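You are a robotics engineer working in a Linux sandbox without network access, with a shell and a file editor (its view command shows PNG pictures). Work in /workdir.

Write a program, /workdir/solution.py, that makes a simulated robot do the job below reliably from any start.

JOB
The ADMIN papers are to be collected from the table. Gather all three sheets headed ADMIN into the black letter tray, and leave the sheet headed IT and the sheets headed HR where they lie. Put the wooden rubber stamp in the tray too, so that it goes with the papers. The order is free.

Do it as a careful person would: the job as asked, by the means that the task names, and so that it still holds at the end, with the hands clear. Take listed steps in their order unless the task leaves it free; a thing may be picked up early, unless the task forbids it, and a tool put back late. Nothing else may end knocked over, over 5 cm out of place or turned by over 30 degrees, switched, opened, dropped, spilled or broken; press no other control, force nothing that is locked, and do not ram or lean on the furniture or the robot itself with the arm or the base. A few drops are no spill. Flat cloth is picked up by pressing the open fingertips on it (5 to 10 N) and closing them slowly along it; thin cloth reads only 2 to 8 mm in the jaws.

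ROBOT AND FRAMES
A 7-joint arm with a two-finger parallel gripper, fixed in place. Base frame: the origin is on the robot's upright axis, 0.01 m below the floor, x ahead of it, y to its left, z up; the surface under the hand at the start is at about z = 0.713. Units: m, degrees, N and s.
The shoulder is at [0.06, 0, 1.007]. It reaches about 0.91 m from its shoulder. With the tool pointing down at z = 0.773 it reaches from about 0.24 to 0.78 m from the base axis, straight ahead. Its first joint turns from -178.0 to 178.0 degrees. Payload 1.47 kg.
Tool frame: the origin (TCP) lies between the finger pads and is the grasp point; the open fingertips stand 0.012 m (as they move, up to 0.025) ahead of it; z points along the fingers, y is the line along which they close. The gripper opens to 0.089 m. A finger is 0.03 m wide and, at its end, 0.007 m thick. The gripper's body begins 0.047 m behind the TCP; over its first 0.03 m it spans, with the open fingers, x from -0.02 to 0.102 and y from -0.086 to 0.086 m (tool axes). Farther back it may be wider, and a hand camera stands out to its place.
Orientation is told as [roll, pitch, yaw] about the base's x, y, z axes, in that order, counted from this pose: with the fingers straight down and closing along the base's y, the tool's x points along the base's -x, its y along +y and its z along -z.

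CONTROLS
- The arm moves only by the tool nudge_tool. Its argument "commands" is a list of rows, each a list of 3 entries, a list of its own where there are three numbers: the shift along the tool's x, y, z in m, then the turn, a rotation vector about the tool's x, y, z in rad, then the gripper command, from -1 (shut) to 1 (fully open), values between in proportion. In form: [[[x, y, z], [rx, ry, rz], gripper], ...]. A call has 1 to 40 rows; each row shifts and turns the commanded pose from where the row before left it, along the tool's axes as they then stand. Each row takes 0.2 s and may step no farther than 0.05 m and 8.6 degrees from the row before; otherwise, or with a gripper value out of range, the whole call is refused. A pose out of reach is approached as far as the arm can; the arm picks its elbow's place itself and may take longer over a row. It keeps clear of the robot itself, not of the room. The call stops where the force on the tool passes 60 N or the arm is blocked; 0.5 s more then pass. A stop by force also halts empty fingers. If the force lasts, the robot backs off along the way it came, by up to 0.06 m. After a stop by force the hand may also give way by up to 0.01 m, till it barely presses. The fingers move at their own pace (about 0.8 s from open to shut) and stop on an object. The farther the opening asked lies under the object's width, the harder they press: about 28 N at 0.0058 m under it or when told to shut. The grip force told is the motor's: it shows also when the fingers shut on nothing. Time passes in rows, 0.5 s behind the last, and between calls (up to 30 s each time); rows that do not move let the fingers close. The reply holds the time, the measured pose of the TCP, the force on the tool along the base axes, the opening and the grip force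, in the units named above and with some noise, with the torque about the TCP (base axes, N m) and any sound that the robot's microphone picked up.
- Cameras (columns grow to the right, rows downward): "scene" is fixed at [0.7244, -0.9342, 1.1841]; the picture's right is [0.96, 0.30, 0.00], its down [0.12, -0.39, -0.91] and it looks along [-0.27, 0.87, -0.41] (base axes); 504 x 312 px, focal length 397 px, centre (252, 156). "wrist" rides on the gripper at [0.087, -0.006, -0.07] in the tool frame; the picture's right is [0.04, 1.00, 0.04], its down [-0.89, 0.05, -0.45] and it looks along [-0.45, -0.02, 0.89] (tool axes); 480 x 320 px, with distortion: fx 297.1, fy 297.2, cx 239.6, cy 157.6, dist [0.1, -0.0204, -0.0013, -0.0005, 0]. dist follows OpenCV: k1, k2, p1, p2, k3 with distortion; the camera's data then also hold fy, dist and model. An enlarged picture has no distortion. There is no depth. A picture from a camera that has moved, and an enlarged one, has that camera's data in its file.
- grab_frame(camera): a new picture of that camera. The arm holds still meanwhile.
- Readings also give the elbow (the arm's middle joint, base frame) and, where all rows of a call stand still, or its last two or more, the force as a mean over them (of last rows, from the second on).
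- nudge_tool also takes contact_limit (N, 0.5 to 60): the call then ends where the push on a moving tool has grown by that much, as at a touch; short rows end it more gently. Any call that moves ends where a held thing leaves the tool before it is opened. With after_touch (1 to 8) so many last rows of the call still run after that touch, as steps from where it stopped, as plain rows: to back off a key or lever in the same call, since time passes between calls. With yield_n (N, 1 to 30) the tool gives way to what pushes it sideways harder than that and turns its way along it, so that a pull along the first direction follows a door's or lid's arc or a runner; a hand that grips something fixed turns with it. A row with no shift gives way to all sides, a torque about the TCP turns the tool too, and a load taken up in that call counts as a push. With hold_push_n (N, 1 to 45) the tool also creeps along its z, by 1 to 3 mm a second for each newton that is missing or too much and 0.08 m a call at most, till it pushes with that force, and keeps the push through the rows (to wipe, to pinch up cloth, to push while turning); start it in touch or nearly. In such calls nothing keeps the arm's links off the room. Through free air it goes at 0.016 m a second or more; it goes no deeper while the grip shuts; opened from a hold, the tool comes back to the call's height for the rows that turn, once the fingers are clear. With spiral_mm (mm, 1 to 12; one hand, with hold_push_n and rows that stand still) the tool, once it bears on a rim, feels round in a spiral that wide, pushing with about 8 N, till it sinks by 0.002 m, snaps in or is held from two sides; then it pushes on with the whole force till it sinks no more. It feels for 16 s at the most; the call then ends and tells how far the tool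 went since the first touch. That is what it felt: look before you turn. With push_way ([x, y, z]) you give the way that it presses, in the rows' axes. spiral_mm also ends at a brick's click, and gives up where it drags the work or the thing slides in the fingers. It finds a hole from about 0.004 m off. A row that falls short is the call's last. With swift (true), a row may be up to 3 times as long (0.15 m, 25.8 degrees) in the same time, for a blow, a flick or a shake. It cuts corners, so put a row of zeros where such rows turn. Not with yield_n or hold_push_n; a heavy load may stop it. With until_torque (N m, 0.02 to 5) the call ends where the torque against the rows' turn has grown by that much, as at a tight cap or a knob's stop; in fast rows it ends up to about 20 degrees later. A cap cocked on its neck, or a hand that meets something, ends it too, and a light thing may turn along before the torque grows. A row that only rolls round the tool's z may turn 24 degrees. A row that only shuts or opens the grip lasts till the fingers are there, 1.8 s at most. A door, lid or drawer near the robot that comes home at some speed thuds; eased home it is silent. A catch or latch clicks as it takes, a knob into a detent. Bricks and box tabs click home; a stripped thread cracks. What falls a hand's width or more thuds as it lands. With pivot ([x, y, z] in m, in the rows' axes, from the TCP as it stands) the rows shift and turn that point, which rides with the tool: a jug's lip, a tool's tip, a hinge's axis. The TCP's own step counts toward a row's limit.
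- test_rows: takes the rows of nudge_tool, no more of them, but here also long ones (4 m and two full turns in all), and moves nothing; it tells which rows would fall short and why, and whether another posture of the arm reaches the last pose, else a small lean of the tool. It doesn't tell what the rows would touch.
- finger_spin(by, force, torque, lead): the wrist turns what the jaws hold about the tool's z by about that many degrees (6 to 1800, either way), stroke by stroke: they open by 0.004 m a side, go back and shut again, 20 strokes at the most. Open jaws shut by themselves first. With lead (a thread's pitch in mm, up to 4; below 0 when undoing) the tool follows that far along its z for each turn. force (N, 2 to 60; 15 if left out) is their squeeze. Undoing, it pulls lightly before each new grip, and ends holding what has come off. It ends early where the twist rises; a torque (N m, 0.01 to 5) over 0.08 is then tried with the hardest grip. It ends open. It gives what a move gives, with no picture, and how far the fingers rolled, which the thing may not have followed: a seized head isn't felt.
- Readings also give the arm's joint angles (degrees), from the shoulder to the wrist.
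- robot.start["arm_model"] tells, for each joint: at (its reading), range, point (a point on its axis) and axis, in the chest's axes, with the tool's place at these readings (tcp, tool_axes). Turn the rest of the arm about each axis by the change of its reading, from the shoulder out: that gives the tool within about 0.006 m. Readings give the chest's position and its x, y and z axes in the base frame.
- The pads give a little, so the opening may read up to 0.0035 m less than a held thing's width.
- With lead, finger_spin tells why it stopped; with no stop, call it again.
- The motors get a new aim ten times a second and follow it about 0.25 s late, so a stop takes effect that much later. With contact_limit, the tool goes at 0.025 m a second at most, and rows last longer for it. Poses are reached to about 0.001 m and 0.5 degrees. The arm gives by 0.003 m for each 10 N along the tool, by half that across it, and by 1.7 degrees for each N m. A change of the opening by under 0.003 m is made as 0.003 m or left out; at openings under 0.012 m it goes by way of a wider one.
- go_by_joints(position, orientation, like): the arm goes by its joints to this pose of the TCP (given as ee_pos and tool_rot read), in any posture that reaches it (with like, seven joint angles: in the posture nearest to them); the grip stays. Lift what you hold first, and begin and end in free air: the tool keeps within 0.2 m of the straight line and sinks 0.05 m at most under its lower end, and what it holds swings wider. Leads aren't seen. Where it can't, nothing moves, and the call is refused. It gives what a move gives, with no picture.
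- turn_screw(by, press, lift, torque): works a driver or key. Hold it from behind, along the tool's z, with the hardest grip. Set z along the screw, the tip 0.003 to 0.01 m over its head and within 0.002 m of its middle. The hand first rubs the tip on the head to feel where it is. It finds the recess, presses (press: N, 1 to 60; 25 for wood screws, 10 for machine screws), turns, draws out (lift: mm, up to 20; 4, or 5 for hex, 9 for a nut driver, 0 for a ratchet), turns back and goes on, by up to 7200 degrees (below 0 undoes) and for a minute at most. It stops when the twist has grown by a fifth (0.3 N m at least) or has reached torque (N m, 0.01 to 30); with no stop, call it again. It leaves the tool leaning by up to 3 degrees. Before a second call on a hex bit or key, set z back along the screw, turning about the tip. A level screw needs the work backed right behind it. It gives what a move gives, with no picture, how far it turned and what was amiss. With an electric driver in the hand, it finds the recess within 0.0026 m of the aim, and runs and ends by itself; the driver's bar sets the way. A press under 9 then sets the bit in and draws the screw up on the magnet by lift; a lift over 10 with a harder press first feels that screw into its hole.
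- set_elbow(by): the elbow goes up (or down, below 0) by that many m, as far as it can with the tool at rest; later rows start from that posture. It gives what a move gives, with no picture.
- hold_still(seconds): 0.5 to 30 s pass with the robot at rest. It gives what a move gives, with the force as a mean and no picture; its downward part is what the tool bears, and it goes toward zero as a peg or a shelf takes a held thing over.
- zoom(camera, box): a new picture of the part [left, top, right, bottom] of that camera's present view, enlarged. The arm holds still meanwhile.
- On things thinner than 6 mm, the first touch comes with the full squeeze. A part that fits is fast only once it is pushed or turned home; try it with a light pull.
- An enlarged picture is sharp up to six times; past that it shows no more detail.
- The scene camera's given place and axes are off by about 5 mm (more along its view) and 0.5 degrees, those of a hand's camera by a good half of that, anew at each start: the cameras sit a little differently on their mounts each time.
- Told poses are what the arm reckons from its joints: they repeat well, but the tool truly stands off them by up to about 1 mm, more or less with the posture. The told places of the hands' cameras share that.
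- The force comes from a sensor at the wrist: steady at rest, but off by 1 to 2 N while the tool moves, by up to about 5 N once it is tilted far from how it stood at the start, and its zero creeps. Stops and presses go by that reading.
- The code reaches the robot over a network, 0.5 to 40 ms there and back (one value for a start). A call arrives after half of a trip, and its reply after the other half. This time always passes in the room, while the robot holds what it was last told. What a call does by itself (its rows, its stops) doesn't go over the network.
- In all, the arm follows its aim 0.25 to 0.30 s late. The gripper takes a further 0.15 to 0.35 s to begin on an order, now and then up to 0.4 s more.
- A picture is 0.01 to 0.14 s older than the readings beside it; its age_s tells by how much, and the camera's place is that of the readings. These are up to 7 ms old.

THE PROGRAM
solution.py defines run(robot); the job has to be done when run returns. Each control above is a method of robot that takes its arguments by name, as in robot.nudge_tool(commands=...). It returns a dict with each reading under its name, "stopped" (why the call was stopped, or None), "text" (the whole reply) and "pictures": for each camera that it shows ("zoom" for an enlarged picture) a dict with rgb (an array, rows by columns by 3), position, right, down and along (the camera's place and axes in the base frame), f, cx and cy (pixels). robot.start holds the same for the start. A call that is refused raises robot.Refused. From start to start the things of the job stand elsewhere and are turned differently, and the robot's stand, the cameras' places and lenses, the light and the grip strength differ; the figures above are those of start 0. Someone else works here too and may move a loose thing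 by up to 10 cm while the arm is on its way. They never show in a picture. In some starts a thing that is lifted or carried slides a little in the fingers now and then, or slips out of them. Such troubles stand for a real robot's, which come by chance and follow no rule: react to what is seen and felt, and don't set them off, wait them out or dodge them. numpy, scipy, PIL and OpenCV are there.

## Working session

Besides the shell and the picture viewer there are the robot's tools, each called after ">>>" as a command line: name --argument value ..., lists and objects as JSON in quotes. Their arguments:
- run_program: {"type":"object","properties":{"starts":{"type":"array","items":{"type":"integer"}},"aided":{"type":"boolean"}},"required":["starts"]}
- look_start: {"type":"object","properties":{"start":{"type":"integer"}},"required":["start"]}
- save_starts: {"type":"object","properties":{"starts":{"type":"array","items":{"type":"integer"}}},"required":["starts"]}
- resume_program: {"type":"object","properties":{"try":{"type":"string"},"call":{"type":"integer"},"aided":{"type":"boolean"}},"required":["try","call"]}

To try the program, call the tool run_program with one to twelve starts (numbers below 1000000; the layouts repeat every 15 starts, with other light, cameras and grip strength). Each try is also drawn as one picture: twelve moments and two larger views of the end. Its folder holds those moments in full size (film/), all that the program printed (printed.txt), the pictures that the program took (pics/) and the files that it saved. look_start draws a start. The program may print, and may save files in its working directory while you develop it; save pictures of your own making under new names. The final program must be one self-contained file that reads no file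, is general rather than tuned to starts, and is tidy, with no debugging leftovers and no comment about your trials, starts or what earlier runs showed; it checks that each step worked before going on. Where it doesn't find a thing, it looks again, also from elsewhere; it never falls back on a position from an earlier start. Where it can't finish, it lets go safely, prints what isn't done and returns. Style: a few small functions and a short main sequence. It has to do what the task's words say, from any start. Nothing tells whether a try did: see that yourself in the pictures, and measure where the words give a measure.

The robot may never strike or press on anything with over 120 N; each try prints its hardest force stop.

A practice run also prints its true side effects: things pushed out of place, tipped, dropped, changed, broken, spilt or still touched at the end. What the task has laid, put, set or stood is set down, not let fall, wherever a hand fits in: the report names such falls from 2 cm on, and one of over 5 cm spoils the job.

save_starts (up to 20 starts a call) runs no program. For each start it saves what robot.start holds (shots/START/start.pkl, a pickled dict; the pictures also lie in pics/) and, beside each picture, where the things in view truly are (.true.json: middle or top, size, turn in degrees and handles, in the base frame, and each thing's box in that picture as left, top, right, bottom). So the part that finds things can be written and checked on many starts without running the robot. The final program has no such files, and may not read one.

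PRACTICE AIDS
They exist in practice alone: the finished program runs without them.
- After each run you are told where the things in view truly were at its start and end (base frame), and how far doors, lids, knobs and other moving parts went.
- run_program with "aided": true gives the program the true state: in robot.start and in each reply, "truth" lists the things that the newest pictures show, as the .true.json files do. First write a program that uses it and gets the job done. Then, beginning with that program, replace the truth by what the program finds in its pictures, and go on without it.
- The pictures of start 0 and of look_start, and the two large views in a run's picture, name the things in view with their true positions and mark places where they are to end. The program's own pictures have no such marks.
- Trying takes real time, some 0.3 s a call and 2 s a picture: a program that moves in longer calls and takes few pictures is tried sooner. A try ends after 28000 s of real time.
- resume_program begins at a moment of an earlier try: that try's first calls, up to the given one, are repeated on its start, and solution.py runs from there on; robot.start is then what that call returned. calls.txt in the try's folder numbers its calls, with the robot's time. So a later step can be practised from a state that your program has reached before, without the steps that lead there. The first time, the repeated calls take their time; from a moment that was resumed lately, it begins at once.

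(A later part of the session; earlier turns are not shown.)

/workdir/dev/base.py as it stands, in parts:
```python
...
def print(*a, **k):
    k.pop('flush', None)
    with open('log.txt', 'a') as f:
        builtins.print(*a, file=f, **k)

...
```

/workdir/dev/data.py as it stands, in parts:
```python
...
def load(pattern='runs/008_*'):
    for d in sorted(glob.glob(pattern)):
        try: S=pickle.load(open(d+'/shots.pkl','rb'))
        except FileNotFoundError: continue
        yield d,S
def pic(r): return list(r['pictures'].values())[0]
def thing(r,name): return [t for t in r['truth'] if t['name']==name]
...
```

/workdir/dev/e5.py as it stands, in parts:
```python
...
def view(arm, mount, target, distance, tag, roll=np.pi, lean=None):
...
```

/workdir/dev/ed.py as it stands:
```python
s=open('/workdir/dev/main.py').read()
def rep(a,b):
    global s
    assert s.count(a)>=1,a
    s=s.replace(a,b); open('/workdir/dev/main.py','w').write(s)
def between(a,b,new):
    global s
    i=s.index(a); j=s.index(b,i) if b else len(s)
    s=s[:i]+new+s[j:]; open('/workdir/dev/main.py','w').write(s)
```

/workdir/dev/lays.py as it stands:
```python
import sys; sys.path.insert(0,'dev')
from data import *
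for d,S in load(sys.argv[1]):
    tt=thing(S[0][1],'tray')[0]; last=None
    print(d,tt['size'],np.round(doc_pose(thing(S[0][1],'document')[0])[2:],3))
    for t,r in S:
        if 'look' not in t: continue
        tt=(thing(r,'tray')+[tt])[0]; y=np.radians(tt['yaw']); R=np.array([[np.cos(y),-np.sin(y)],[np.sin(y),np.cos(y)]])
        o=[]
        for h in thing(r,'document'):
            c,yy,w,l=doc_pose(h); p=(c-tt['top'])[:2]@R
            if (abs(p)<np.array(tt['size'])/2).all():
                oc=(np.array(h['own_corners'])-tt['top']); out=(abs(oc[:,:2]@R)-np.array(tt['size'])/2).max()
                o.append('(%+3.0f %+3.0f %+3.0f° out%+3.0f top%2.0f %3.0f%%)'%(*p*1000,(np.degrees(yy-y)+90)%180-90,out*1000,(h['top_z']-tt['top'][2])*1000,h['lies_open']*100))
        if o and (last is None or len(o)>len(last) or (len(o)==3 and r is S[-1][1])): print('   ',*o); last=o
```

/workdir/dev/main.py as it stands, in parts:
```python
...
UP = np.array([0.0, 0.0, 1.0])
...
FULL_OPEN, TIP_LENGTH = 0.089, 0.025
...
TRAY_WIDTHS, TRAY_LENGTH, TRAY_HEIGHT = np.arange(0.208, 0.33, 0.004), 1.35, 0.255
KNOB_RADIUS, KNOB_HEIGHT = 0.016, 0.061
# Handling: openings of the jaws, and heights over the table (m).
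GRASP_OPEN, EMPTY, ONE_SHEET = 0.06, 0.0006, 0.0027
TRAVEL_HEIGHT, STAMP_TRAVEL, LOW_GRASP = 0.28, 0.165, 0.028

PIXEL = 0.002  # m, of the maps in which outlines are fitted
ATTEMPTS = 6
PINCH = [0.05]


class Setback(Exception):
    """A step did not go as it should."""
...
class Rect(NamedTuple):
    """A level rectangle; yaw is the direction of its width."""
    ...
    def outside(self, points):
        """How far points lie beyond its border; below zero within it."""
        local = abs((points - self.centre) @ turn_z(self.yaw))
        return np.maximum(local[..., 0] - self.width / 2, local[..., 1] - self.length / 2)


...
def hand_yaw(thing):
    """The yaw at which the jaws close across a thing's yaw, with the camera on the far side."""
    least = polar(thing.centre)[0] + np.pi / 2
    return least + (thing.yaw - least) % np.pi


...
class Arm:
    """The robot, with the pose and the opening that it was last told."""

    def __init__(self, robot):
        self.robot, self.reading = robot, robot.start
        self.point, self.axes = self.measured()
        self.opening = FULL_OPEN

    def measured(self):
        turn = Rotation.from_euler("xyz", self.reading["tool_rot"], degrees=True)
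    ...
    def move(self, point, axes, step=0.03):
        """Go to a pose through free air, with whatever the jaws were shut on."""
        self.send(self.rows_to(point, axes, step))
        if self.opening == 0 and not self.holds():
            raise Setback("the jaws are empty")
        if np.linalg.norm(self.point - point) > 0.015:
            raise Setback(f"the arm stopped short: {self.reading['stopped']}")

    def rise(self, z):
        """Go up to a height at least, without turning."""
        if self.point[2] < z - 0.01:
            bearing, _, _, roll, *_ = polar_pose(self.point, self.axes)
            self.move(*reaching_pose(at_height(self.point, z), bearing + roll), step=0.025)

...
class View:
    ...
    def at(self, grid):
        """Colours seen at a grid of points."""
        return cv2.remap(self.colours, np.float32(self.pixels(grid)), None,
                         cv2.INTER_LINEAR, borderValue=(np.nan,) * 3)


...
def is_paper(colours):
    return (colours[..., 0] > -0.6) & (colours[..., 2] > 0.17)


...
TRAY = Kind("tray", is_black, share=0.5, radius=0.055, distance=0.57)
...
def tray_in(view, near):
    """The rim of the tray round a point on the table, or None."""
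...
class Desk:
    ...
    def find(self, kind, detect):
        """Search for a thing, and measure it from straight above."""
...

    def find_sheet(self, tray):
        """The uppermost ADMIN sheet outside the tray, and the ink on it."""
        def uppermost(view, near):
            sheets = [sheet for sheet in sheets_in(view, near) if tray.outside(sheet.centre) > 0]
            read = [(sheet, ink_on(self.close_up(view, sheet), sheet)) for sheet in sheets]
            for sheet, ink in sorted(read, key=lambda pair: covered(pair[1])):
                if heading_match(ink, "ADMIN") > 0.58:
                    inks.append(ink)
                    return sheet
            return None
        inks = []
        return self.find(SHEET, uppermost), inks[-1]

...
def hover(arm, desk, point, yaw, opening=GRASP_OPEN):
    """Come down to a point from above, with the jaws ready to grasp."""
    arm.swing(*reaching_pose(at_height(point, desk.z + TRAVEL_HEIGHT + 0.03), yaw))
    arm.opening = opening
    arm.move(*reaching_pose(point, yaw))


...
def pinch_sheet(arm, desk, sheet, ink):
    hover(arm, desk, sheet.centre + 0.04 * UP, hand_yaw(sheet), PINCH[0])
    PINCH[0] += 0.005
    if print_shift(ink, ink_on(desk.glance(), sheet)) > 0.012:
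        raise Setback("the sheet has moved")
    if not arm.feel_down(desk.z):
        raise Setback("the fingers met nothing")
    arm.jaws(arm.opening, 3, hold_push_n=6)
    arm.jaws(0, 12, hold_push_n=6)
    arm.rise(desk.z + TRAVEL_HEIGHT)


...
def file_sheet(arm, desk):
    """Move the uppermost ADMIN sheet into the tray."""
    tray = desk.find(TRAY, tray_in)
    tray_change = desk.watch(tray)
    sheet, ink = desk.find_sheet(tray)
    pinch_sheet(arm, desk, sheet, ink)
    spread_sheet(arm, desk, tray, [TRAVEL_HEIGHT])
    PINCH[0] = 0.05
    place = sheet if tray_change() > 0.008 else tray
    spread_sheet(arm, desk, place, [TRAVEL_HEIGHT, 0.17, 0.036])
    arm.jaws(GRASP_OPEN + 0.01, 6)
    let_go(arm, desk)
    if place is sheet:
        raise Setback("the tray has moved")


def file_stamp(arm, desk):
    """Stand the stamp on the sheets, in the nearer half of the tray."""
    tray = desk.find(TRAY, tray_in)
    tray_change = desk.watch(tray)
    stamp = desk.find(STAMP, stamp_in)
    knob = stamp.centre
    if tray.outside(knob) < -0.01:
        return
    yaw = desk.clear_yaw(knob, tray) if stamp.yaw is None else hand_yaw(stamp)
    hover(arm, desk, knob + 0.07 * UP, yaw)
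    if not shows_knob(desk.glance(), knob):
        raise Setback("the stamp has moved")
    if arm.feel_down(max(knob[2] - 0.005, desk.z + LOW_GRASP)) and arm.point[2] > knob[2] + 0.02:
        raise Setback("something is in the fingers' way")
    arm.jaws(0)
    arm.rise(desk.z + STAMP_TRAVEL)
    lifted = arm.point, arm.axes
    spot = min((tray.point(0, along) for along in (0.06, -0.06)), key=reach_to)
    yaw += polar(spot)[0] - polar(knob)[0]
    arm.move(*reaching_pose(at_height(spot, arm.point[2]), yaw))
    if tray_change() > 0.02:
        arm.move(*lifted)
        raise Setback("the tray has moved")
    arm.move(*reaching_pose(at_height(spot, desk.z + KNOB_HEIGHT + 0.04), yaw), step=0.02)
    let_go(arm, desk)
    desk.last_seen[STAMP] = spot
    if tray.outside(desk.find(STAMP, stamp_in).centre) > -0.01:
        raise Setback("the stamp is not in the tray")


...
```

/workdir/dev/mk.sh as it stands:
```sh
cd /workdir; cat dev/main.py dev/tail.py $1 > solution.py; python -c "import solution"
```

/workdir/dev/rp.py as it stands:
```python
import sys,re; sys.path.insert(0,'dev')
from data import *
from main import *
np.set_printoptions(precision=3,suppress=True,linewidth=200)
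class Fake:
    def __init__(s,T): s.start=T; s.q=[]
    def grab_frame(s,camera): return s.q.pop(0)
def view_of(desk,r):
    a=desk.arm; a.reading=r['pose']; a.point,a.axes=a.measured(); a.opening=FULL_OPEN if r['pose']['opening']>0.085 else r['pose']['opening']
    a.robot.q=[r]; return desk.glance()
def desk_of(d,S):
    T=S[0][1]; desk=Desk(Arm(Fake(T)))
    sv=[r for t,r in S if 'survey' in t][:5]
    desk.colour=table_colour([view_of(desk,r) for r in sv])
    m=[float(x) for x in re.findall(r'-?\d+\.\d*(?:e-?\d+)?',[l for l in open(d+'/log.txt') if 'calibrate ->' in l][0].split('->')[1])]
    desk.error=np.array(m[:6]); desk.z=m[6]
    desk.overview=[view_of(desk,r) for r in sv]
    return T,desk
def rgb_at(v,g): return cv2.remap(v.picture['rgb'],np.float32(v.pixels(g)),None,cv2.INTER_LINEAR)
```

```bash
cd /workdir && sed -n 376,445p dev/main.py; cat dev/data.py dev/mont.py; ls runs/013_start3003 runs/013_start3003/film
```

```text
    return changed(least_squares(lambda by: np.append(changed(by).outside(points), by),
                                 np.zeros(4), loss="soft_l1", f_scale=0.001).x)


def best_rectangle(area, edge, barred, widths, aspect):
    """The rectangle that follows the most edge and covers nothing barred, and that edge's length.

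    edge and barred are maps on the grid of the square area.
    """
    def within(image, half, margin):
        return cv2.boxFilter(image, -1, (2 * (half + margin) + 1).tolist(), normalize=False,
                             borderType=cv2.BORDER_CONSTANT)
    size, best = len(edge), (-np.inf,)
    for degrees in range(180):
        turn = cv2.getRotationMatrix2D((size / 2, size / 2), -degrees, 1)
        gain, loss = (cv2.warpAffine(np.float32(image), turn, (size, size), borderValue=beyond)
                      for image, beyond in ((edge, 0), (barred, 1)))
        for width in widths:
            half = np.int32(np.round(np.array([1, aspect]) * width / 2 / PIXEL))
            _, peak, _, spot = cv2.minMaxLoc(within(gain, half, 1) - within(gain + loss, half, -2))
            best = max(best, (peak, degrees, width, spot))
    peak, degrees, width, (column, row) = best
    rect = Rect(area.centre, np.radians(degrees), width, width * aspect)
    rect = rect._replace(centre=rect.point((column - size / 2) * PIXEL, (size / 2 - row) * PIXEL))
    return snap(rect, area.grid(PIXEL)[edge]), peak * PIXEL


def tray_in(view, near):
    """The rim of the tray round a point on the table, or None."""
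    rim = 0.065
    area = Rect(near + rim * UP, 0, 0.7, 0.7)
    colours = view.at(area.grid(PIXEL))
    bodies = ndimage.binary_fill_holes(shrunk(grown(is_black(colours), 4), 4))
    edge = border(bodies)
    for body in patches(bodies):
        edge |= border(hull(body))  # bridges the end that is cut down to a low lip
    edge &= ~grown(np.isnan(colours[..., 0]), 3)
    barred = shrunk(is_table(colours), 15)
    rect, length = best_rectangle(area, edge, barred, TRAY_WIDTHS, TRAY_LENGTH)
    if length < 0.45:
        return None
    above = view.position[2] - near[2]
    scale = above / (above - rim + TRAY_HEIGHT * rect.width)
    return Rect(view.position + scale * (rect.centre - view.position), rect.yaw,
                scale * rect.width, scale * rect.length)


def sheets_in(view, near):
    """The sheets that make up the outline of the paper round a point on the table."""
    area = Rect(near, 0, 0.7, 0.7)
    colours = view.at(area.grid(PIXEL))
    paper = ndimage.binary_fill_holes(is_paper(colours))
    table = ndimage.binary_opening(is_table(colours) & ~paper, iterations=2)
    edge = border(paper) & grown(table, 4)
    barred = 0.3 * table + 0.02 * ~paper
    sheets, widths, least = [], SHEET_WIDTHS, 0.3
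    while len(sheets) < 6:
        sheet, length = best_rectangle(area, edge, barred, widths, SHEET_LENGTH)
        if length < least:
            break
        sheets.append(sheet)
        edge &= abs(sheet.outside(area.grid(PIXEL))) > 0.003
        widths, least = [sheets[0].width], 0.1
    return sheets


def wood_at(view, grid):
    """Solid patches of wood on a millimetre grid."""
    return grown(shrunk(ndimage.binary_fill_holes(grown(is_wood(view.at(grid)), 2)), 5), 3)

import pickle,glob,numpy as np,cv2
def load(pattern='runs/008_*'):
    for d in sorted(glob.glob(pattern)):
        try: S=pickle.load(open(d+'/shots.pkl','rb'))
        except FileNotFoundError: continue
        yield d,S
def pic(r): return list(r['pictures'].values())[0]
def thing(r,name): return [t for t in r['truth'] if t['name']==name]
def proj(cam,P):
    d=np.asarray(P,float)-cam['position']; z=d@cam['along']; x=d@cam['right']/z; y=d@cam['down']/z
    k1,k2,p1,p2,k3=cam.get('dist',np.zeros(5)); r=x*x+y*y; g=1+k1*r+k2*r*r
    return np.stack([cam['cx']+cam['f']*(x*g+2*p1*x*y+p2*(r+2*x*x)),cam['cy']+cam.get('fy',cam['f'])*(y*g+p1*(r+2*y*y)+2*p2*x*y)],-1)
def doc_pose(t):
    oc = np.array(t["own_corners"])
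    L = oc[3] - oc[0] + oc[2] - oc[1]; W = oc[1] - oc[0] + oc[2] - oc[3]
    return oc.mean(0), np.arctan2(L[1], L[0]) - np.pi / 2, np.linalg.norm(W) / 2, np.linalg.norm(L) / 2
def tile(ims,n,w=None,out='v/a.png'):
    ims=[np.dstack([i]*3) if i.ndim==2 else i for i in ims]
    ims=[i if i.dtype==np.uint8 else np.clip(np.nan_to_num(i.astype(float),nan=0.5)*255,0,255).astype(np.uint8) for i in ims]
    if w: ims=[cv2.resize(i,(w,w*i.shape[0]//i.shape[1]),interpolation=cv2.INTER_AREA) for i in ims]
    H=max(i.shape[0] for i in ims)+2; W=max(i.shape[1] for i in ims)+2
    M=np.full((H*((len(ims)+n-1)//n),W*n,3),(0,0,160),np.uint8)
    for k,i in enumerate(ims): M[(k//n)*H:(k//n)*H+i.shape[0],(k%n)*W:(k%n)*W+i.shape[1]]=i
    cv2.imwrite(out,M[...,::-1])
import sys
from PIL import Image
out=sys.argv[1]; n=int(sys.argv[2]); fs=sys.argv[3:]
ims=[Image.open(f).convert('RGB') for f in fs]
w=max(i.width for i in ims); h=max(i.height for i in ims)
M=Image.new('RGB',(w*n,h*((len(ims)+n-1)//n)))
for k,i in enumerate(ims): M.paste(i,((k%n)*w,(k//n)*h))
if M.width>1600: M=M.resize((1600,M.height*1600//M.width),Image.LANCZOS)
M.save(out)
runs/013_start3003:
calls.txt
film
film.png
log.txt
pics
printed.txt
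shots.pkl
solution.py

runs/013_start3003/film:
00_0s.png
01_22s.png
02_39s.png
03_52s.png
04_66s.png
05_81s.png
06_99s.png
07_115s.png
08_139s.png
09_152s.png
10_181s.png
11_203s.png
```

```bash
cd /workdir && cut -c1-210 runs/013_start3003/log.txt | sed -n 18,90p; cat runs/013_start3003/printed.txt; ls runs/013_start3003/pics | head -80
```

```text
[   12]      spots -> [([0.5185, 0.0674, 0.7058]), ([0.619 , 0.6094, 0.7058]), ([0.8757, 0.173 , 0.7058]), ([0.762 , 0.4911, 0.7058]), ([0.752 , 0.506 , 0.7058])]
[   15] #12 measure/look/swing n=0 t=17.1 p=[0.4912, -0.0401, 1.1012] r=[0.1, 0.9, 68.4] F=[0.1, 0.3, 0.1] o=0.0888 J=[-12, -8, 6, 104, 0, 85, 106]  
[   16] #13 measure/look/glance grab_frame {'camera': 'wrist'} shot 6
[   19] #14 measure/look/swing n=0 t=22.1 p=[0.4394, 0.1443, 1.1016] r=[0.1, 0.7, -51.8] F=[0.3, -0.3, -0.1] o=0.0888 J=[22, -14, -2, 109, 0, 85, -108]  
[   20] #15 measure/look/glance grab_frame {'camera': 'wrist'} shot 7
[   22] #16 measure/look/swing n=0 t=25.0 p=[0.4637, 0.0749, 1.1729] r=[0.2, 24.0, -171.7] F=[-0.1, 0.0, 0.2] o=0.0888 J=[10, -30, 0, 120, -1, 66, 3]  
[   22] #17 measure/look/glance grab_frame {'camera': 'wrist'} shot 8
[   25]      calibrate -> (([ 0.0049,  0.0007,  0.0001, -0.0019, -0.0022,  0.0037]), (0.7050712979276438))
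[   25]      spots -> [([ 0.701 , -0.3034,  0.7051])]
[   28] #18 file_sheet/find/look/swing n=0 t=29.4 p=[0.6593, -0.265, 1.1828] r=[0.1, 23.6, 154.8] F=[0.2, 0.1, 0.4] o=0.0888 J=[-24, 22, 0, 62, -1, 73, 2]  
[   28] #19 file_sheet/find/look/glance grab_frame {'camera': 'wrist'} shot 9
[   35]      tray_in -> R([ 0.6734 -0.2838  0.7692] 4.9 0.252)
[   37] #20 file_sheet/watch/colours grab_frame {'camera': 'scene'} shot 10
[   37]      spots -> [([0.5183, 0.0648, 0.7051]), ([0.62  , 0.6052, 0.7051]), ([0.8749, 0.1686, 0.7051]), ([0.7628, 0.4869, 0.7051])]
[   39] #21 file_sheet/find_sheet/find/look/swing n=0 t=35.1 p=[0.4637, 0.0726, 1.1929] r=[-0.2, 23.8, -172.1] F=[-0.2, -0.2, 0.1] o=0.0888 J=[10, -29, 0, 115, -1, 70, 3]  
[   39] #22 file_sheet/find_sheet/find/look/glance grab_frame {'camera': 'wrist'} shot 11
[   41]      sheets_in -> [R([0.4363 0.0393 0.7051] 26.0 0.195), R([0.5994 0.0898 0.7051] 22.2 0.196), R([0.5185 0.0642 0.7051] 26.4 0.195)]
[   43] #23 file_sheet/find_sheet/find/uppermost/close_up zoom {'camera': 'wrist', 'box': [147, 122, 349, 257]} shot 12
[   43] #24 file_sheet/find_sheet/find/uppermost/close_up zoom {'camera': 'wrist', 'box': [140, 34, 343, 170]} shot 13
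[   43] #25 file_sheet/find_sheet/find/uppermost/close_up zoom {'camera': 'wrist', 'box': [139, 75, 351, 216]} shot 14
[   43]      covered -> 0.0036588116
[   43]      covered -> 0.021843983
[   43]      covered -> 0.0013710367
[   44]      heading_match -> 0.72305316
[   45] #26 file_sheet/pinch_sheet/hover/swing n=0 t=38.9 p=[0.5191, 0.0638, 1.0156] r=[0.1, 0.0, -153.8] F=[0.2, 0.1, 0.5] o=0.0888 J=[12, -3, -4, 112, 0, 71, -18]  
[   46] #27 file_sheet/pinch_sheet/hover/move n=9 t=41.4 p=[0.5188, 0.064, 0.7452] r=[0.1, -0.1, -153.8] F=[0.5, 0.0, 0.3] o=0.0499 J=[8, 22, 0, 130, -1, 28, -18]  
[   47] #28 file_sheet/pinch_sheet/glance grab_frame {'camera': 'wrist'} shot 15
[   47]         TRUE doc [0.8812 0.1768 0.7057] top 0.709 yaw -11.4 w 0.195 l 0.276 open 1.0
[   47]      print_shift -> 0.001
[   53] #29 file_sheet/pinch_sheet/feel_down n=14 t=43.6 p=[0.5193, 0.0638, 0.7276] r=[0.1, 0.0, -153.8] F=[0.1, 0.3, 1.2] o=0.0499 J=[7, 25, 0, 130, -1, 25, -18] STOP stopped in row 8: the force on the tool ch
[   56] #30 file_sheet/pinch_sheet/jaws n=3 t=44.8 p=[0.5198, 0.0639, 0.7274] r=[0.1, 0.1, -153.7] F=[-1.05, 0.11, 5.3] o=0.0499 J=[7, 25, 0, 130, -1, 25, -18]  
[   92] #31 file_sheet/pinch_sheet/jaws n=12 t=52.0 p=[0.5205, 0.064, 0.7291] r=[-0.1, 0.1, -153.7] F=[-0.23, 0.32, 6.26] o=0.0017 J=[7, 25, 1, 130, 0, 26, -18]  
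[  106] #32 file_sheet/pinch_sheet/rise/move n=11 t=54.7 p=[0.5184, 0.0636, 0.9826] r=[-0.2, -0.1, -153.8] F=[0.1, 0.3, -0.3] o=0.0017 J=[6, -2, 1, 116, 0, 66, -18]  
[  118] #33 file_sheet/spread_sheet/move n=15 t=58.5 p=[0.6734, -0.2841, 0.9827] r=[0.2, 0.0, -175.0] F=[0.4, 0.1, 0.0] o=0.0017 J=[-21, 49, -10, 42, 7, 89, -32]  
[  119] #34 file_sheet/change/colours grab_frame {'camera': 'scene'} shot 16
[  119]         TRUE doc [0.436  0.039  0.7067] top 0.71 yaw 25.4 w 0.195 l 0.276 open 1.0
[  119]         TRUE doc [ 0.674  -0.2845  0.857 ] top 0.975 yaw 4.7 w 0.194 l 0.135 open 0.51
[  119]         TRUE doc [0.6003 0.0882 0.7055] top 0.709 yaw 21.9 w 0.195 l 0.275 open 1.0
[  122] #35 file_sheet/spread_sheet/move n=1 t=59.3 p=[0.6737, -0.2839, 0.9829] r=[0.1, 0.0, -175.0] F=[0.22, 0.49, 0.18] o=0.0017 J=[-21, 49, -10, 42, 7, 89, -32]  
[  126] #36 file_sheet/spread_sheet/move n=4 t=60.8 p=[0.6745, -0.2842, 0.8733] r=[0.2, 0.1, -175.0] F=[0.8, 0.1, 0.3] o=0.0017 J=[-19, 48, -9, 62, 7, 70, -33]  
[  135] #37 file_sheet/spread_sheet/move n=9 t=63.2 p=[0.6742, -0.2847, 0.7392] r=[0.1, 0.1, -175.0] F=[0.2, -0.1, 0.9] o=0.0017 J=[-20, 58, -8, 67, 8, 55, -34]  
[  142] #38 file_sheet/jaws n=6 t=66.4 p=[0.6738, -0.2847, 0.7389] r=[0.1, 0.0, -175.0] F=[0.3, 0.14, 0.22] o=0.0696 J=[-20, 58, -8, 68, 8, 55, -34]  
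[  144] #39 file_sheet/let_go/rise/move n=11 t=69.1 p=[0.6736, -0.2845, 1.0118] r=[0.9, 1.8, -175.0] F=[0.3, 0.2, 0.0] o=0.0696 J=[-22, 48, -8, 39, 6, 91, -32]  
[  145] #40 file_sheet/let_go/jaws n=1 t=70.3 p=[0.6739, -0.2845, 1.0129] r=[0.9, 1.8, -175.0] F=[-0.04, -0.22, 0.37] o=0.0883 J=[-22, 49, -8, 39, 6, 91, -32]  
[  146] #41 file_sheet/find/look/swing n=0 t=71.8 p=[0.6325, -0.2471, 1.1826] r=[0.0, 24.0, 155.0] F=[0.3, 0.3, 0.3] o=0.0888 J=[-22, 13, -2, 74, 0, 69, 2]  
[  147] #42 file_sheet/find/look/glance grab_frame {'camera': 'wrist'} shot 17
[  147]         TRUE doc [ 0.674  -0.284   0.7083] top 0.728 yaw 3.3 w 0.195 l 0.260 open 1.0
[  150]      tray_in -> R([ 0.674  -0.2838  0.7693] 5.0 0.252)
[  152] #43 file_sheet/watch/colours grab_frame {'camera': 'scene'} shot 18
[  154] #44 file_sheet/find_sheet/find/look/swing n=0 t=76.2 p=[0.4634, 0.0729, 1.193] r=[0.3, 23.9, -171.8] F=[0.2, 0.3, 0.2] o=0.0888 J=[10, -29, 1, 115, -1, 70, 3]  
[  154] #45 file_sheet/find_sheet/find/look/glance grab_frame {'camera': 'wrist'} shot 19
[  156]      sheets_in -> [R([0.6    0.0882 0.7051] 21.8 0.195), R([0.4363 0.0393 0.7051] 25.5 0.195)]
[  158] #46 file_sheet/find_sheet/find/uppermost/close_up zoom {'camera': 'wrist', 'box': [140, 35, 342, 169]} shot 20
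[  158] #47 file_sheet/find_sheet/find/uppermost/close_up zoom {'camera': 'wrist', 'box': [147, 122, 347, 256]} shot 21
[  158]      covered -> 0.006373269
[  158]      covered -> 0.0
[  158]      heading_match -> 0.774443
[  160] #48 file_sheet/find_sheet/find/look/swing n=0 t=81.0 p=[0.4477, 0.0934, 1.1931] r=[-0.3, 24.0, 95.8] F=[0.3, 0.4, 0.5] o=0.0888 J=[-5, -8, 29, 89, -20, 104, 104]  
[  160] #49 file_sheet/find_sheet/find/look/glance grab_frame {'camera': 'wrist'} shot 22
[  162]      sheets_in -> [R([0.6001 0.0885 0.7051] 21.9 0.195), R([0.4365 0.0394 0.7051] 25.5 0.195), R([ 0.1266 -0.1734  0.7051] 4.0 0.195)]
[  164] #50 file_sheet/find_sheet/find/uppermost/close_up zoom {'camera': 'wrist', 'box': [32, 69, 289, 241]} shot 23
[  164] #51 file_sheet/find_sheet/find/uppermost/close_up zoom {'camera': 'wrist', 'box': [116, 58, 378, 233]} shot 24
[  164] #52 file_sheet/find_sheet/find/uppermost/close_up zoom {'camera': 'wrist', 'box': [220, 0, 480, 172]} shot 25
[  164]      covered -> 0.0045587807
[  164]      covered -> 0.0
[  164]      covered -> 0.00030939435
[  164]      heading_match -> 0.7802106
[  167] #53 file_sheet/pinch_sheet/hover/swing n=0 t=86.2 p=[0.4365, 0.0389, 1.0149] r=[-0.2, 0.2, -154.6] F=[0.2, 0.3, -0.1] o=0.0888 J=[7, -19, -1, 128, 0, 71, -20]  
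[  169] #54 file_sheet/pinch_sheet/hover/move n=9 t=88.8 p=[0.4365, 0.0389, 0.7451] r=[0.0, -0.1, -154.6] F=[0.3, 0.1, 0.3] o=0.0497 J=[6, 11, 0, 148, 0, 21, -20]  
[  169] #55 file_sheet/pinch_sheet/glance grab_frame {'camera': 'wrist'} shot 26
[  169]      print_shift -> 0.002
[  173] #56 file_sheet/pinch_sheet/feel_down n=14 t=91.0 p=[0.4375, 0.0393, 0.7272] r=[0.0, -0.1, -154.6] F=[0.0, -0.1, 0.8] o=0.0497 J=[6, 15, 0, 148, 0, 18, -20] STOP stopped in row 8: the force on the tool c
[  176] #57 file_sheet/pinch_sheet/jaws n=3 t=92.2 p=[0.4378, 0.0392, 0.7271] r=[0.0, 0.0, -154.6] F=[-0.58, 0.21, 4.91] o=0.0497 J=[6, 15, 0, 148, 0, 18, -20]  
000_scene.json
000_scene.png
000_wrist.json
000_wrist.png
003_wrist.json
003_wrist.png
006_wrist.json
006_wrist.png
008_wrist.json
008_wrist.png
010_wrist.json
010_wrist.png
013_wrist.json
013_wrist.png
015_wrist.json
015_wrist.png
018_wrist.json
018_wrist.png
020_wrist.json
020_wrist.png
023_wrist.json
023_wrist.png
024_scene.json
024_scene.png
026_wrist.json
026_wrist.png
027_zoom.json
027_zoom.png
028_zoom.json
028_zoom.png
029_zoom.json
029_zoom.png
033_wrist.json
033_wrist.png
042_scene.json
042_scene.png
052_wrist.json
052_wrist.png
053_scene.json
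053_scene.png
055_wrist.json
055_wrist.png
056_zoom.json
056_zoom.png
057_zoom.json
057_zoom.png
060_wrist.json
060_wrist.png
061_zoom.json
061_zoom.png
062_zoom.json
062_zoom.png
063_zoom.json
063_zoom.png
067_wrist.json
067_wrist.png
076_scene.json
076_scene.png
085_wrist.json
085_wrist.png
086_scene.json
086_scene.png
088_wrist.json
088_wrist.png
089_zoom.json
089_zoom.png
092_wrist.json
092_wrist.png
093_zoom.json
093_zoom.png
096_wrist.json
096_wrist.png
104_scene.json
104_scene.png
113_wrist.json
113_wrist.png
114_scene.json
114_scene.png
116_wrist.json
116_wrist.png
```

View /workdir/start0/pics/000_scene.png

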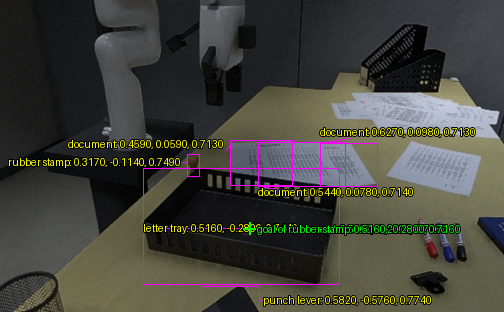

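View /workdir/runs/013_start3003/film.png

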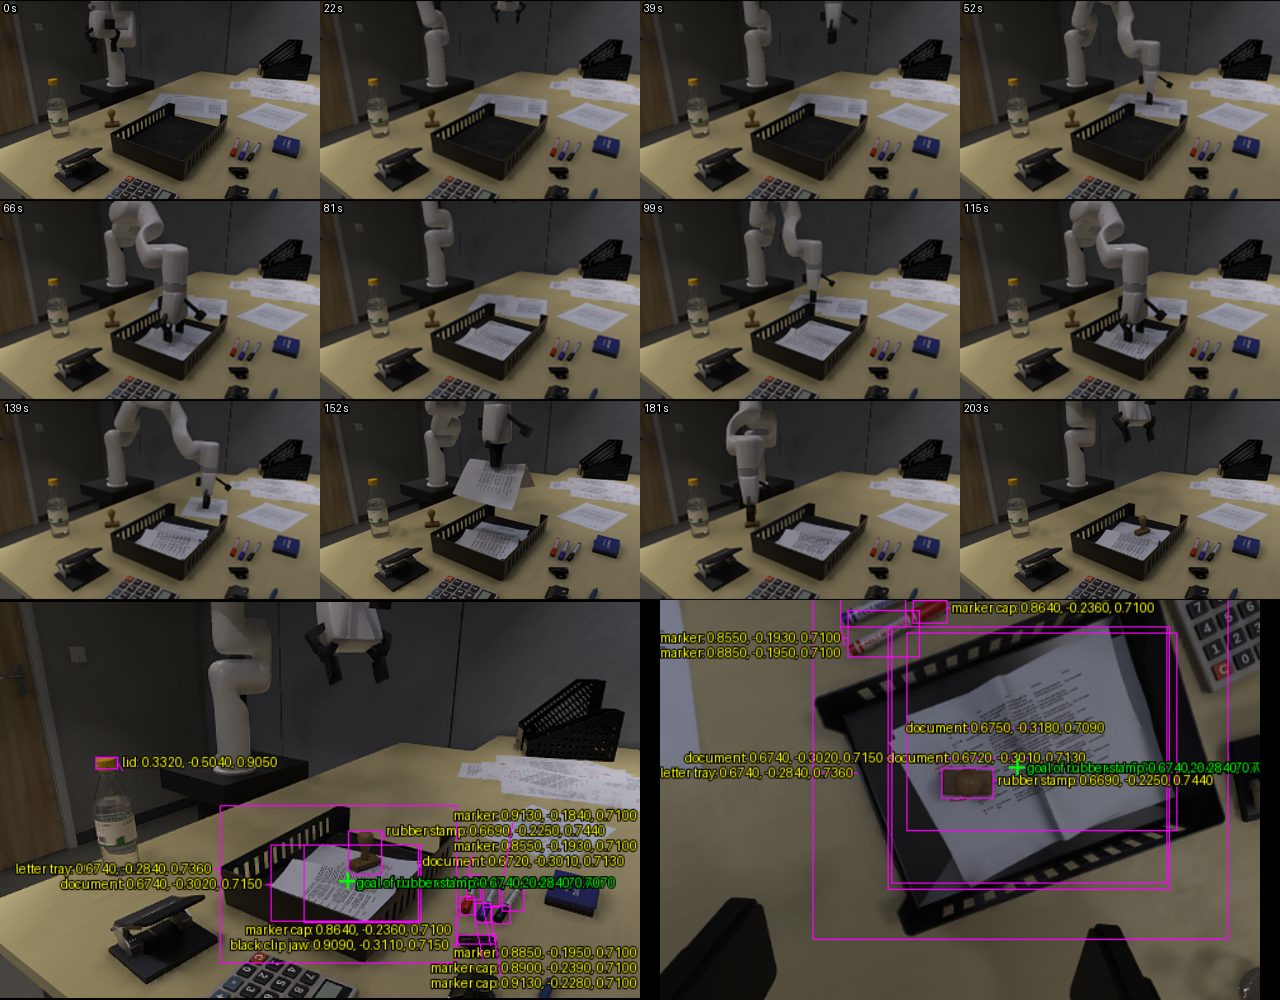

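```bash
cd /workdir && python dev/lays.py 'runs/013_*'; cat dev/ends.py dev/held.py
```

```text
runs/013_start105 [0.232, 0.319] [0.197 0.278]
    ( +1  +2  -1° out-15 top26  99%)
    ( -1  +2  -1° out-16 top29 100%) ( -0  +2  +1° out-15 top23 100%)
    ( -1 +32  -3° out +3 top36  99%) ( -0 +32  -3° out +4 top35  99%) (+12  +9  -5° out +1 top61  90%)
runs/013_start109 [0.251, 0.346] [0.22  0.312]
    ( +4  -0  -1° out -9 top28 100%)
    ( -1  +5  -0° out-14 top37  99%) ( +1 +12  -4° out -4 top22 100%)
    ( +2 +17  +2° out -5 top27 100%) ( +3 +22  -1° out +2 top22 100%) ( +1 +13  -2° out-10 top42  99%)
    ( +3 +17  +2° out -4 top26 100%) ( +2 +22  -1° out +1 top19 100%) ( +3 +15  -2° out -6 top37  99%)
runs/013_start136 [0.258, 0.355] [0.216 0.305]
    ( +0  +2  -2° out-15 top21 100%)
    ( +4 -11  -2° out-13 top38  98%) ( +6 -21  -6° out +2 top15 100%)
    (-10 -30  -1° out -1 top35 100%) ( -1 -31  +1° out +3 top16 100%) ( +1 +27  -7° out +3 top40  96%)
    (-11 -24  -0° out -2 top20 100%) ( -2 -25  +2° out +1 top10 100%) ( -2 +32  -6° out +2 top38  97%)
runs/013_start155 [0.241, 0.331] [0.197 0.279]
    ( +3  +2  -2° out-13 top19 100%)
    ( +1 +20  -3° out-11 top34  99%) ( -7 +31  -2° out +2 top20 100%)
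    ( +2 +32  -2° out +3 top25 100%) ( -4 +32  -1° out +2 top14 100%) ( +3 +19  +5° out -8 top36  98%)
    ( +2 +21  +0° out -9 top28 100%) ( -5 +21  +1° out -7 top12 100%) ( +0  +8  +6° out -9 top32  96%)
runs/013_start3003 [0.241, 0.332] [0.195 0.276]
    ( +0  -0  -2° out-19 top21 100%)
    ( +6 +13  +6° out -4 top35  98%) ( +2 +36  -1° out +2 top16 100%)
    ( +5 +17  +7° out -2 top27 100%) ( +2 +34  -0° out +2 top15 100%) ( +2 +18  +4° out-11 top34  99%)
    ( +6 +17  +7° out -2 top25 100%) ( +2 +34  -0° out +2 top14 100%) ( +2 +18  +4° out-11 top32  99%)
runs/013_start4011 [0.239, 0.329] [0.217 0.307]
    ( +1  +2  -1° out -6 top23 100%)
    ( +1  +0  -1° out -9 top25 100%) ( +3  -3  -1° out -6 top18 100%)
    ( -3  +4  +0° out -8 top20 100%) ( +0  +2  +0° out-10 top19 100%) ( +0  +4  -3° out -4 top24 100%)
    ( -3  +4  +0° out -8 top21 100%) ( -0  +2  +1° out -9 top19 100%) ( -0  +4  -3° out -4 top23 100%)
runs/013_start5018 [0.235, 0.324] [0.204 0.288]
    ( -1  +0  -2° out-10 top21  99%)
    ( -1  +1  +2° out-10 top26  99%) ( -1  +4  +1° out-11 top16 100%)
    ( +1  +1  +1° out-13 top18 100%) ( -1  +1  +1° out-12 top18 100%) ( +2  -0  -2° out -8 top21 100%)
    ( +0  +1  +1° out-14 top16 100%) ( -1  +2  +1° out-13 top15 100%) ( +3  +0  -2° out -8 top20 100%)
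runs/013_start6009 [0.243, 0.334] [0.216 0.305]
    ( -0  +2  -1° out-11 top23 100%)
    ( -1 +10  -3° out -6 top38 100%) ( -4 +13  -4° out +1 top15 100%)
    ( -6 +15  -2° out -1 top22 100%) ( -8 +17  -1° out +0 top14 100%) ( -3 +14  +4° out -1 top39  98%)
    ( -8  +8  -1° out -2 top19 100%) ( -9 +10  -0° out -4 top14 100%) ( -6  +5  +4° out +1 top39  99%)
runs/013_start7015 [0.276, 0.379] [0.226 0.319]
    ( -0  -1  +1° out-23 top24 100%)
    ( -0  -4  -1° out-23 top38 100%) ( -1  -6  +1° out-23 top18 100%)
    ( -3 -32  -1° out -2 top34 100%) ( -3 -32  +1° out -0 top17 100%) ( -0 -21  +6° out -6 top38  99%)
    ( -4 -19  -2° out-10 top24 100%) ( -5 -21  +0° out-11 top13 100%) ( -2  -4  +5° out -9 top29 100%)
runs/013_start8021 [0.21, 0.289] [0.195 0.275]
    ( +0  +0  -2° out -3 top22 100%)
    ( +2  +0  +1° out -3 top32 100%) ( +2  -7  -3° out +1 top15 100%)
    ( +2  -5  -1° out -5 top21 100%) ( +2  -7  -2° out -2 top17 100%) ( +2  -5  -2° out -2 top25 100%)
    ( +2  -6  -1° out -4 top21 100%) ( +2  -7  -2° out -2 top15 100%) ( +2  -5  -2° out -0 top24 100%)
import sys; sys.path.insert(0,'dev')
from data import *
ims=[]
for d,S in load(sys.argv[1]):
    tt=thing(S[0][1],'tray')[0]
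    L=[r for t,r in S if 'wrist' in r['pictures'] and 'find/look' in t and 'find_sheet' not in t and np.linalg.norm(proj(pic(r),tt['top'])-[240,140])<40 and r['pose']['opening']>0.08 and np.linalg.norm(pic(r)['position']-np.array(tt['top']))>0.5]
    L=L[-3:] if len(sys.argv)<3 else L
    ims+=[np.uint8(np.clip(pic(r)['rgb'][10:270,110:370]*1.4,0,255)) for r in L]
    cv2.putText(ims[-1],d.split('start')[1],(2,16),0,0.6,(255,0,0),2)
tile(ims,6)
import sys; sys.path.insert(0,'dev')
from data import *
ims=[]
for d,S in load(sys.argv[1]):
    L=[r for t,r in S if 'change' in t and 'file_sheet' in t][-3:]
    for r in L:
        P=np.array(r['pose']['ee_pos']); u,v=np.int32(proj(pic(r),P-[0,0,0.11])); im=np.pad(pic(r)['rgb'],((200,200),(200,200),(0,0)))
        im=np.uint8(np.clip(im[v+200-130:v+200+130,u+200-130:u+200+130]*1.4,0,255))
        h=min(thing(r,'document'),key=lambda t:np.linalg.norm(t['centre']-P))
        cv2.putText(im,d.split('start')[1]+' l=%.2f'%doc_pose(h)[3],(2,16),0,0.5,(255,0,0),1); ims.append(im)
        print(d[-3:],r['pose']['opening'],np.round((np.array(h['own_corners'])-P)[:,2]*100).astype(int),end=' | ')
    print()
tile(ims,6)
```

```bash
cd /workdir && cp dev/main.py dev/main_013.py && cat > /tmp/e.py <<'EOF'
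import sys; sys.path.insert(0,'dev')
from ed import *
rep('''GRASP_OPEN, EMPTY, ONE_SHEET = 0.06, 0.0006, 0.0027
TRAVEL_HEIGHT, STAMP_TRAVEL, LOW_GRASP = 0.28, 0.165, 0.028
''','''GRASP_OPEN, PINCH_OPEN, EMPTY = 0.06, 0.05, 0.0006
TRAVEL_HEIGHT, LOW_GRASP = 0.28, 0.028
''')
rep('PINCH = [0.05]\n','')
rep('''    """The robot, with the pose and the opening that it was last told."""''','''    """The robot, with the pose and the opening that it was last told, and its lost grips."""''')
rep('''        self.opening = FULL_OPEN

''','''        self.opening, self.misses = FULL_OPEN, 0

''')
rep('''            raise Setback("the jaws are empty")''','''            self.misses += 1
            raise Setback("the jaws are empty")''')
rep('''    hover(arm, desk, sheet.centre + 0.04 * UP, hand_yaw(sheet), PINCH[0])
    PINCH[0] += 0.005
''','''    """Lift a sheet by a fold across its middle, which is made deeper after each lost grip."""
    opening = PINCH_OPEN + 0.005 * min(arm.misses, 4)
    hover(arm, desk, sheet.centre + 0.04 * UP, hand_yaw(sheet), opening)
''')
rep('    PINCH[0] = 0.05\n','')
rep('arm.rise(desk.z + STAMP_TRAVEL)','arm.rise(tray.centre[2] + KNOB_HEIGHT + 0.03)')
rep('''def wood_at(view, grid):''','''def paper_in(view, tray):
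    """Points, at the rim's height, of the paper in the tray and of all that hangs out of it."""
    grid = Rect(tray.centre, tray.yaw, 0.8, 0.8).grid(PIXEL)
    within = tray.outside(grid) < -0.02
    paper = ndimage.binary_opening(is_paper(view.at(grid)), iterations=4)
    return grid[ndimage.binary_propagation(paper & within, mask=paper)]


def wood_at(view, grid):''')
EOF
python /tmp/e.py && cat > dev/t7.py <<'EOF'
from rp import *
for d,S in load(sys.argv[1]):
    T,desk=desk_of(d,S); o=[]
    for t,r in S:
        if 'wrist' in r['pictures'] and 'find/look' in t and 'find_sheet' not in t and pic(r)['position'][2]-desk.z>0.5:
            v=view_of(desk,r); tt=(thing(r,'tray')+thing(T,'tray'))[0]
            w=tt['size'][0]+0.011
            tray=Rect(np.array([*tt['top'][:2],desk.z+TRAY_HEIGHT*w]),np.radians(tt['yaw']),w,w*1.35)
            P=paper_in(v,tray)
            o.append('%.3f/%+.3f'%(len(P)*PIXEL**2,tray.outside(P).max() if len(P) else -1))
    print(d,*o)
EOF
PYTHONPATH=dev python dev/t7.py 'runs/01[23]_*'
```

```text
Traceback (most recent call last):
  File "/workdir/dev/t7.py", line 1, in <module>
    from rp import *
  File "/workdir/dev/rp.py", line 2, in <module>
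    from data import *
  File "/workdir/dev/data.py", line 1, in <module>
    import pickle,glob,numpy as np,cv2
ModuleNotFoundError: No module named 'cv2'
```

```bash
cd /workdir && python dev/t7.py 'runs/01[23]_*'
```

```text
runs/012_start105 0.001/-0.018 0.044/-0.018 0.044/-0.018 0.045/-0.014
runs/012_start107 0.003/-0.019 0.054/-0.019 0.057/-0.017 0.057/-0.017 0.059/-0.011
runs/012_start109 0.004/-0.019 0.053/-0.021 0.056/-0.019 0.058/+0.001
runs/012_start112 0.004/-0.018 0.053/-0.019 0.053/-0.021 0.054/-0.016
runs/012_start125 0.004/-0.020 0.045/-0.022 0.046/-0.020 0.046/-0.022
runs/012_start136 0.001/-0.021 0.053/-0.021 0.053/-0.021 0.055/-0.021
runs/012_start149 0.000/-1.000 0.046/-0.016 0.046/-0.018 0.045/-0.016
runs/012_start155 0.002/-0.020 0.042/-0.020 0.047/-0.014 0.053/+0.006 0.049/-0.000 0.049/-0.002 0.050/-0.000 0.050/-0.000 0.050/-0.000
runs/013_start105 0.002/-0.018 0.044/-0.018 0.045/-0.018 0.048/-0.010
runs/013_start109 0.005/-0.019 0.053/-0.021 0.055/-0.021 0.056/-0.021
runs/013_start136 0.001/-0.021 0.052/-0.021 0.056/-0.021 0.065/-0.017
runs/013_start155 0.002/-0.020 0.044/-0.020 0.047/-0.018 0.047/-0.018
runs/013_start3003 0.000/-1.000 0.043/-0.022 0.047/-0.022 0.047/-0.022
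runs/013_start4011 0.001/-0.023 0.054/-0.021 0.054/-0.021 0.055/-0.021 0.054/-0.021
runs/013_start5018 0.001/-0.025 0.048/-0.021 0.048/-0.021 0.049/-0.019
runs/013_start6009 0.000/-0.019 0.052/-0.019 0.054/-0.017 0.056/-0.017
runs/013_start7015 0.007/-0.021 0.058/-0.021 0.060/-0.019 0.062/-0.019
runs/013_start8021 0.002/-0.018 0.043/-0.016 0.045/-0.014 0.045/-0.016
```

```bash
cd /workdir && cat > /tmp/e.py <<'EOF'
import sys; sys.path.insert(0,'dev')
from ed import *
rep('''    def find_sheet(self, tray):''','''    def find_tray(self):
        """The tray, and the points of the paper that lies in it."""
        def with_paper(view, near):
            views.append(view)
            return tray_in(view, near)
        views = []
        tray = self.find(TRAY, with_paper)
        return tray, paper_in(views[-1], tray)

    def find_sheet(self, tray):''')
rep('''    if place is sheet:
        raise Setback("the tray has moved")
''','''    if place is sheet:
        raise Setback("the tray has moved")
    tray, paper = desk.find_tray()
    if len(paper) * PIXEL ** 2 < 0.5 * sheet.width * sheet.length:
        raise Setback("the sheet is not in the tray")
    if tray.outside(paper).max() > 0.02:
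        print("Paper hangs out of the tray.")
''')
EOF
python /tmp/e.py && sh dev/mk.sh
```

```text
(no output)
```

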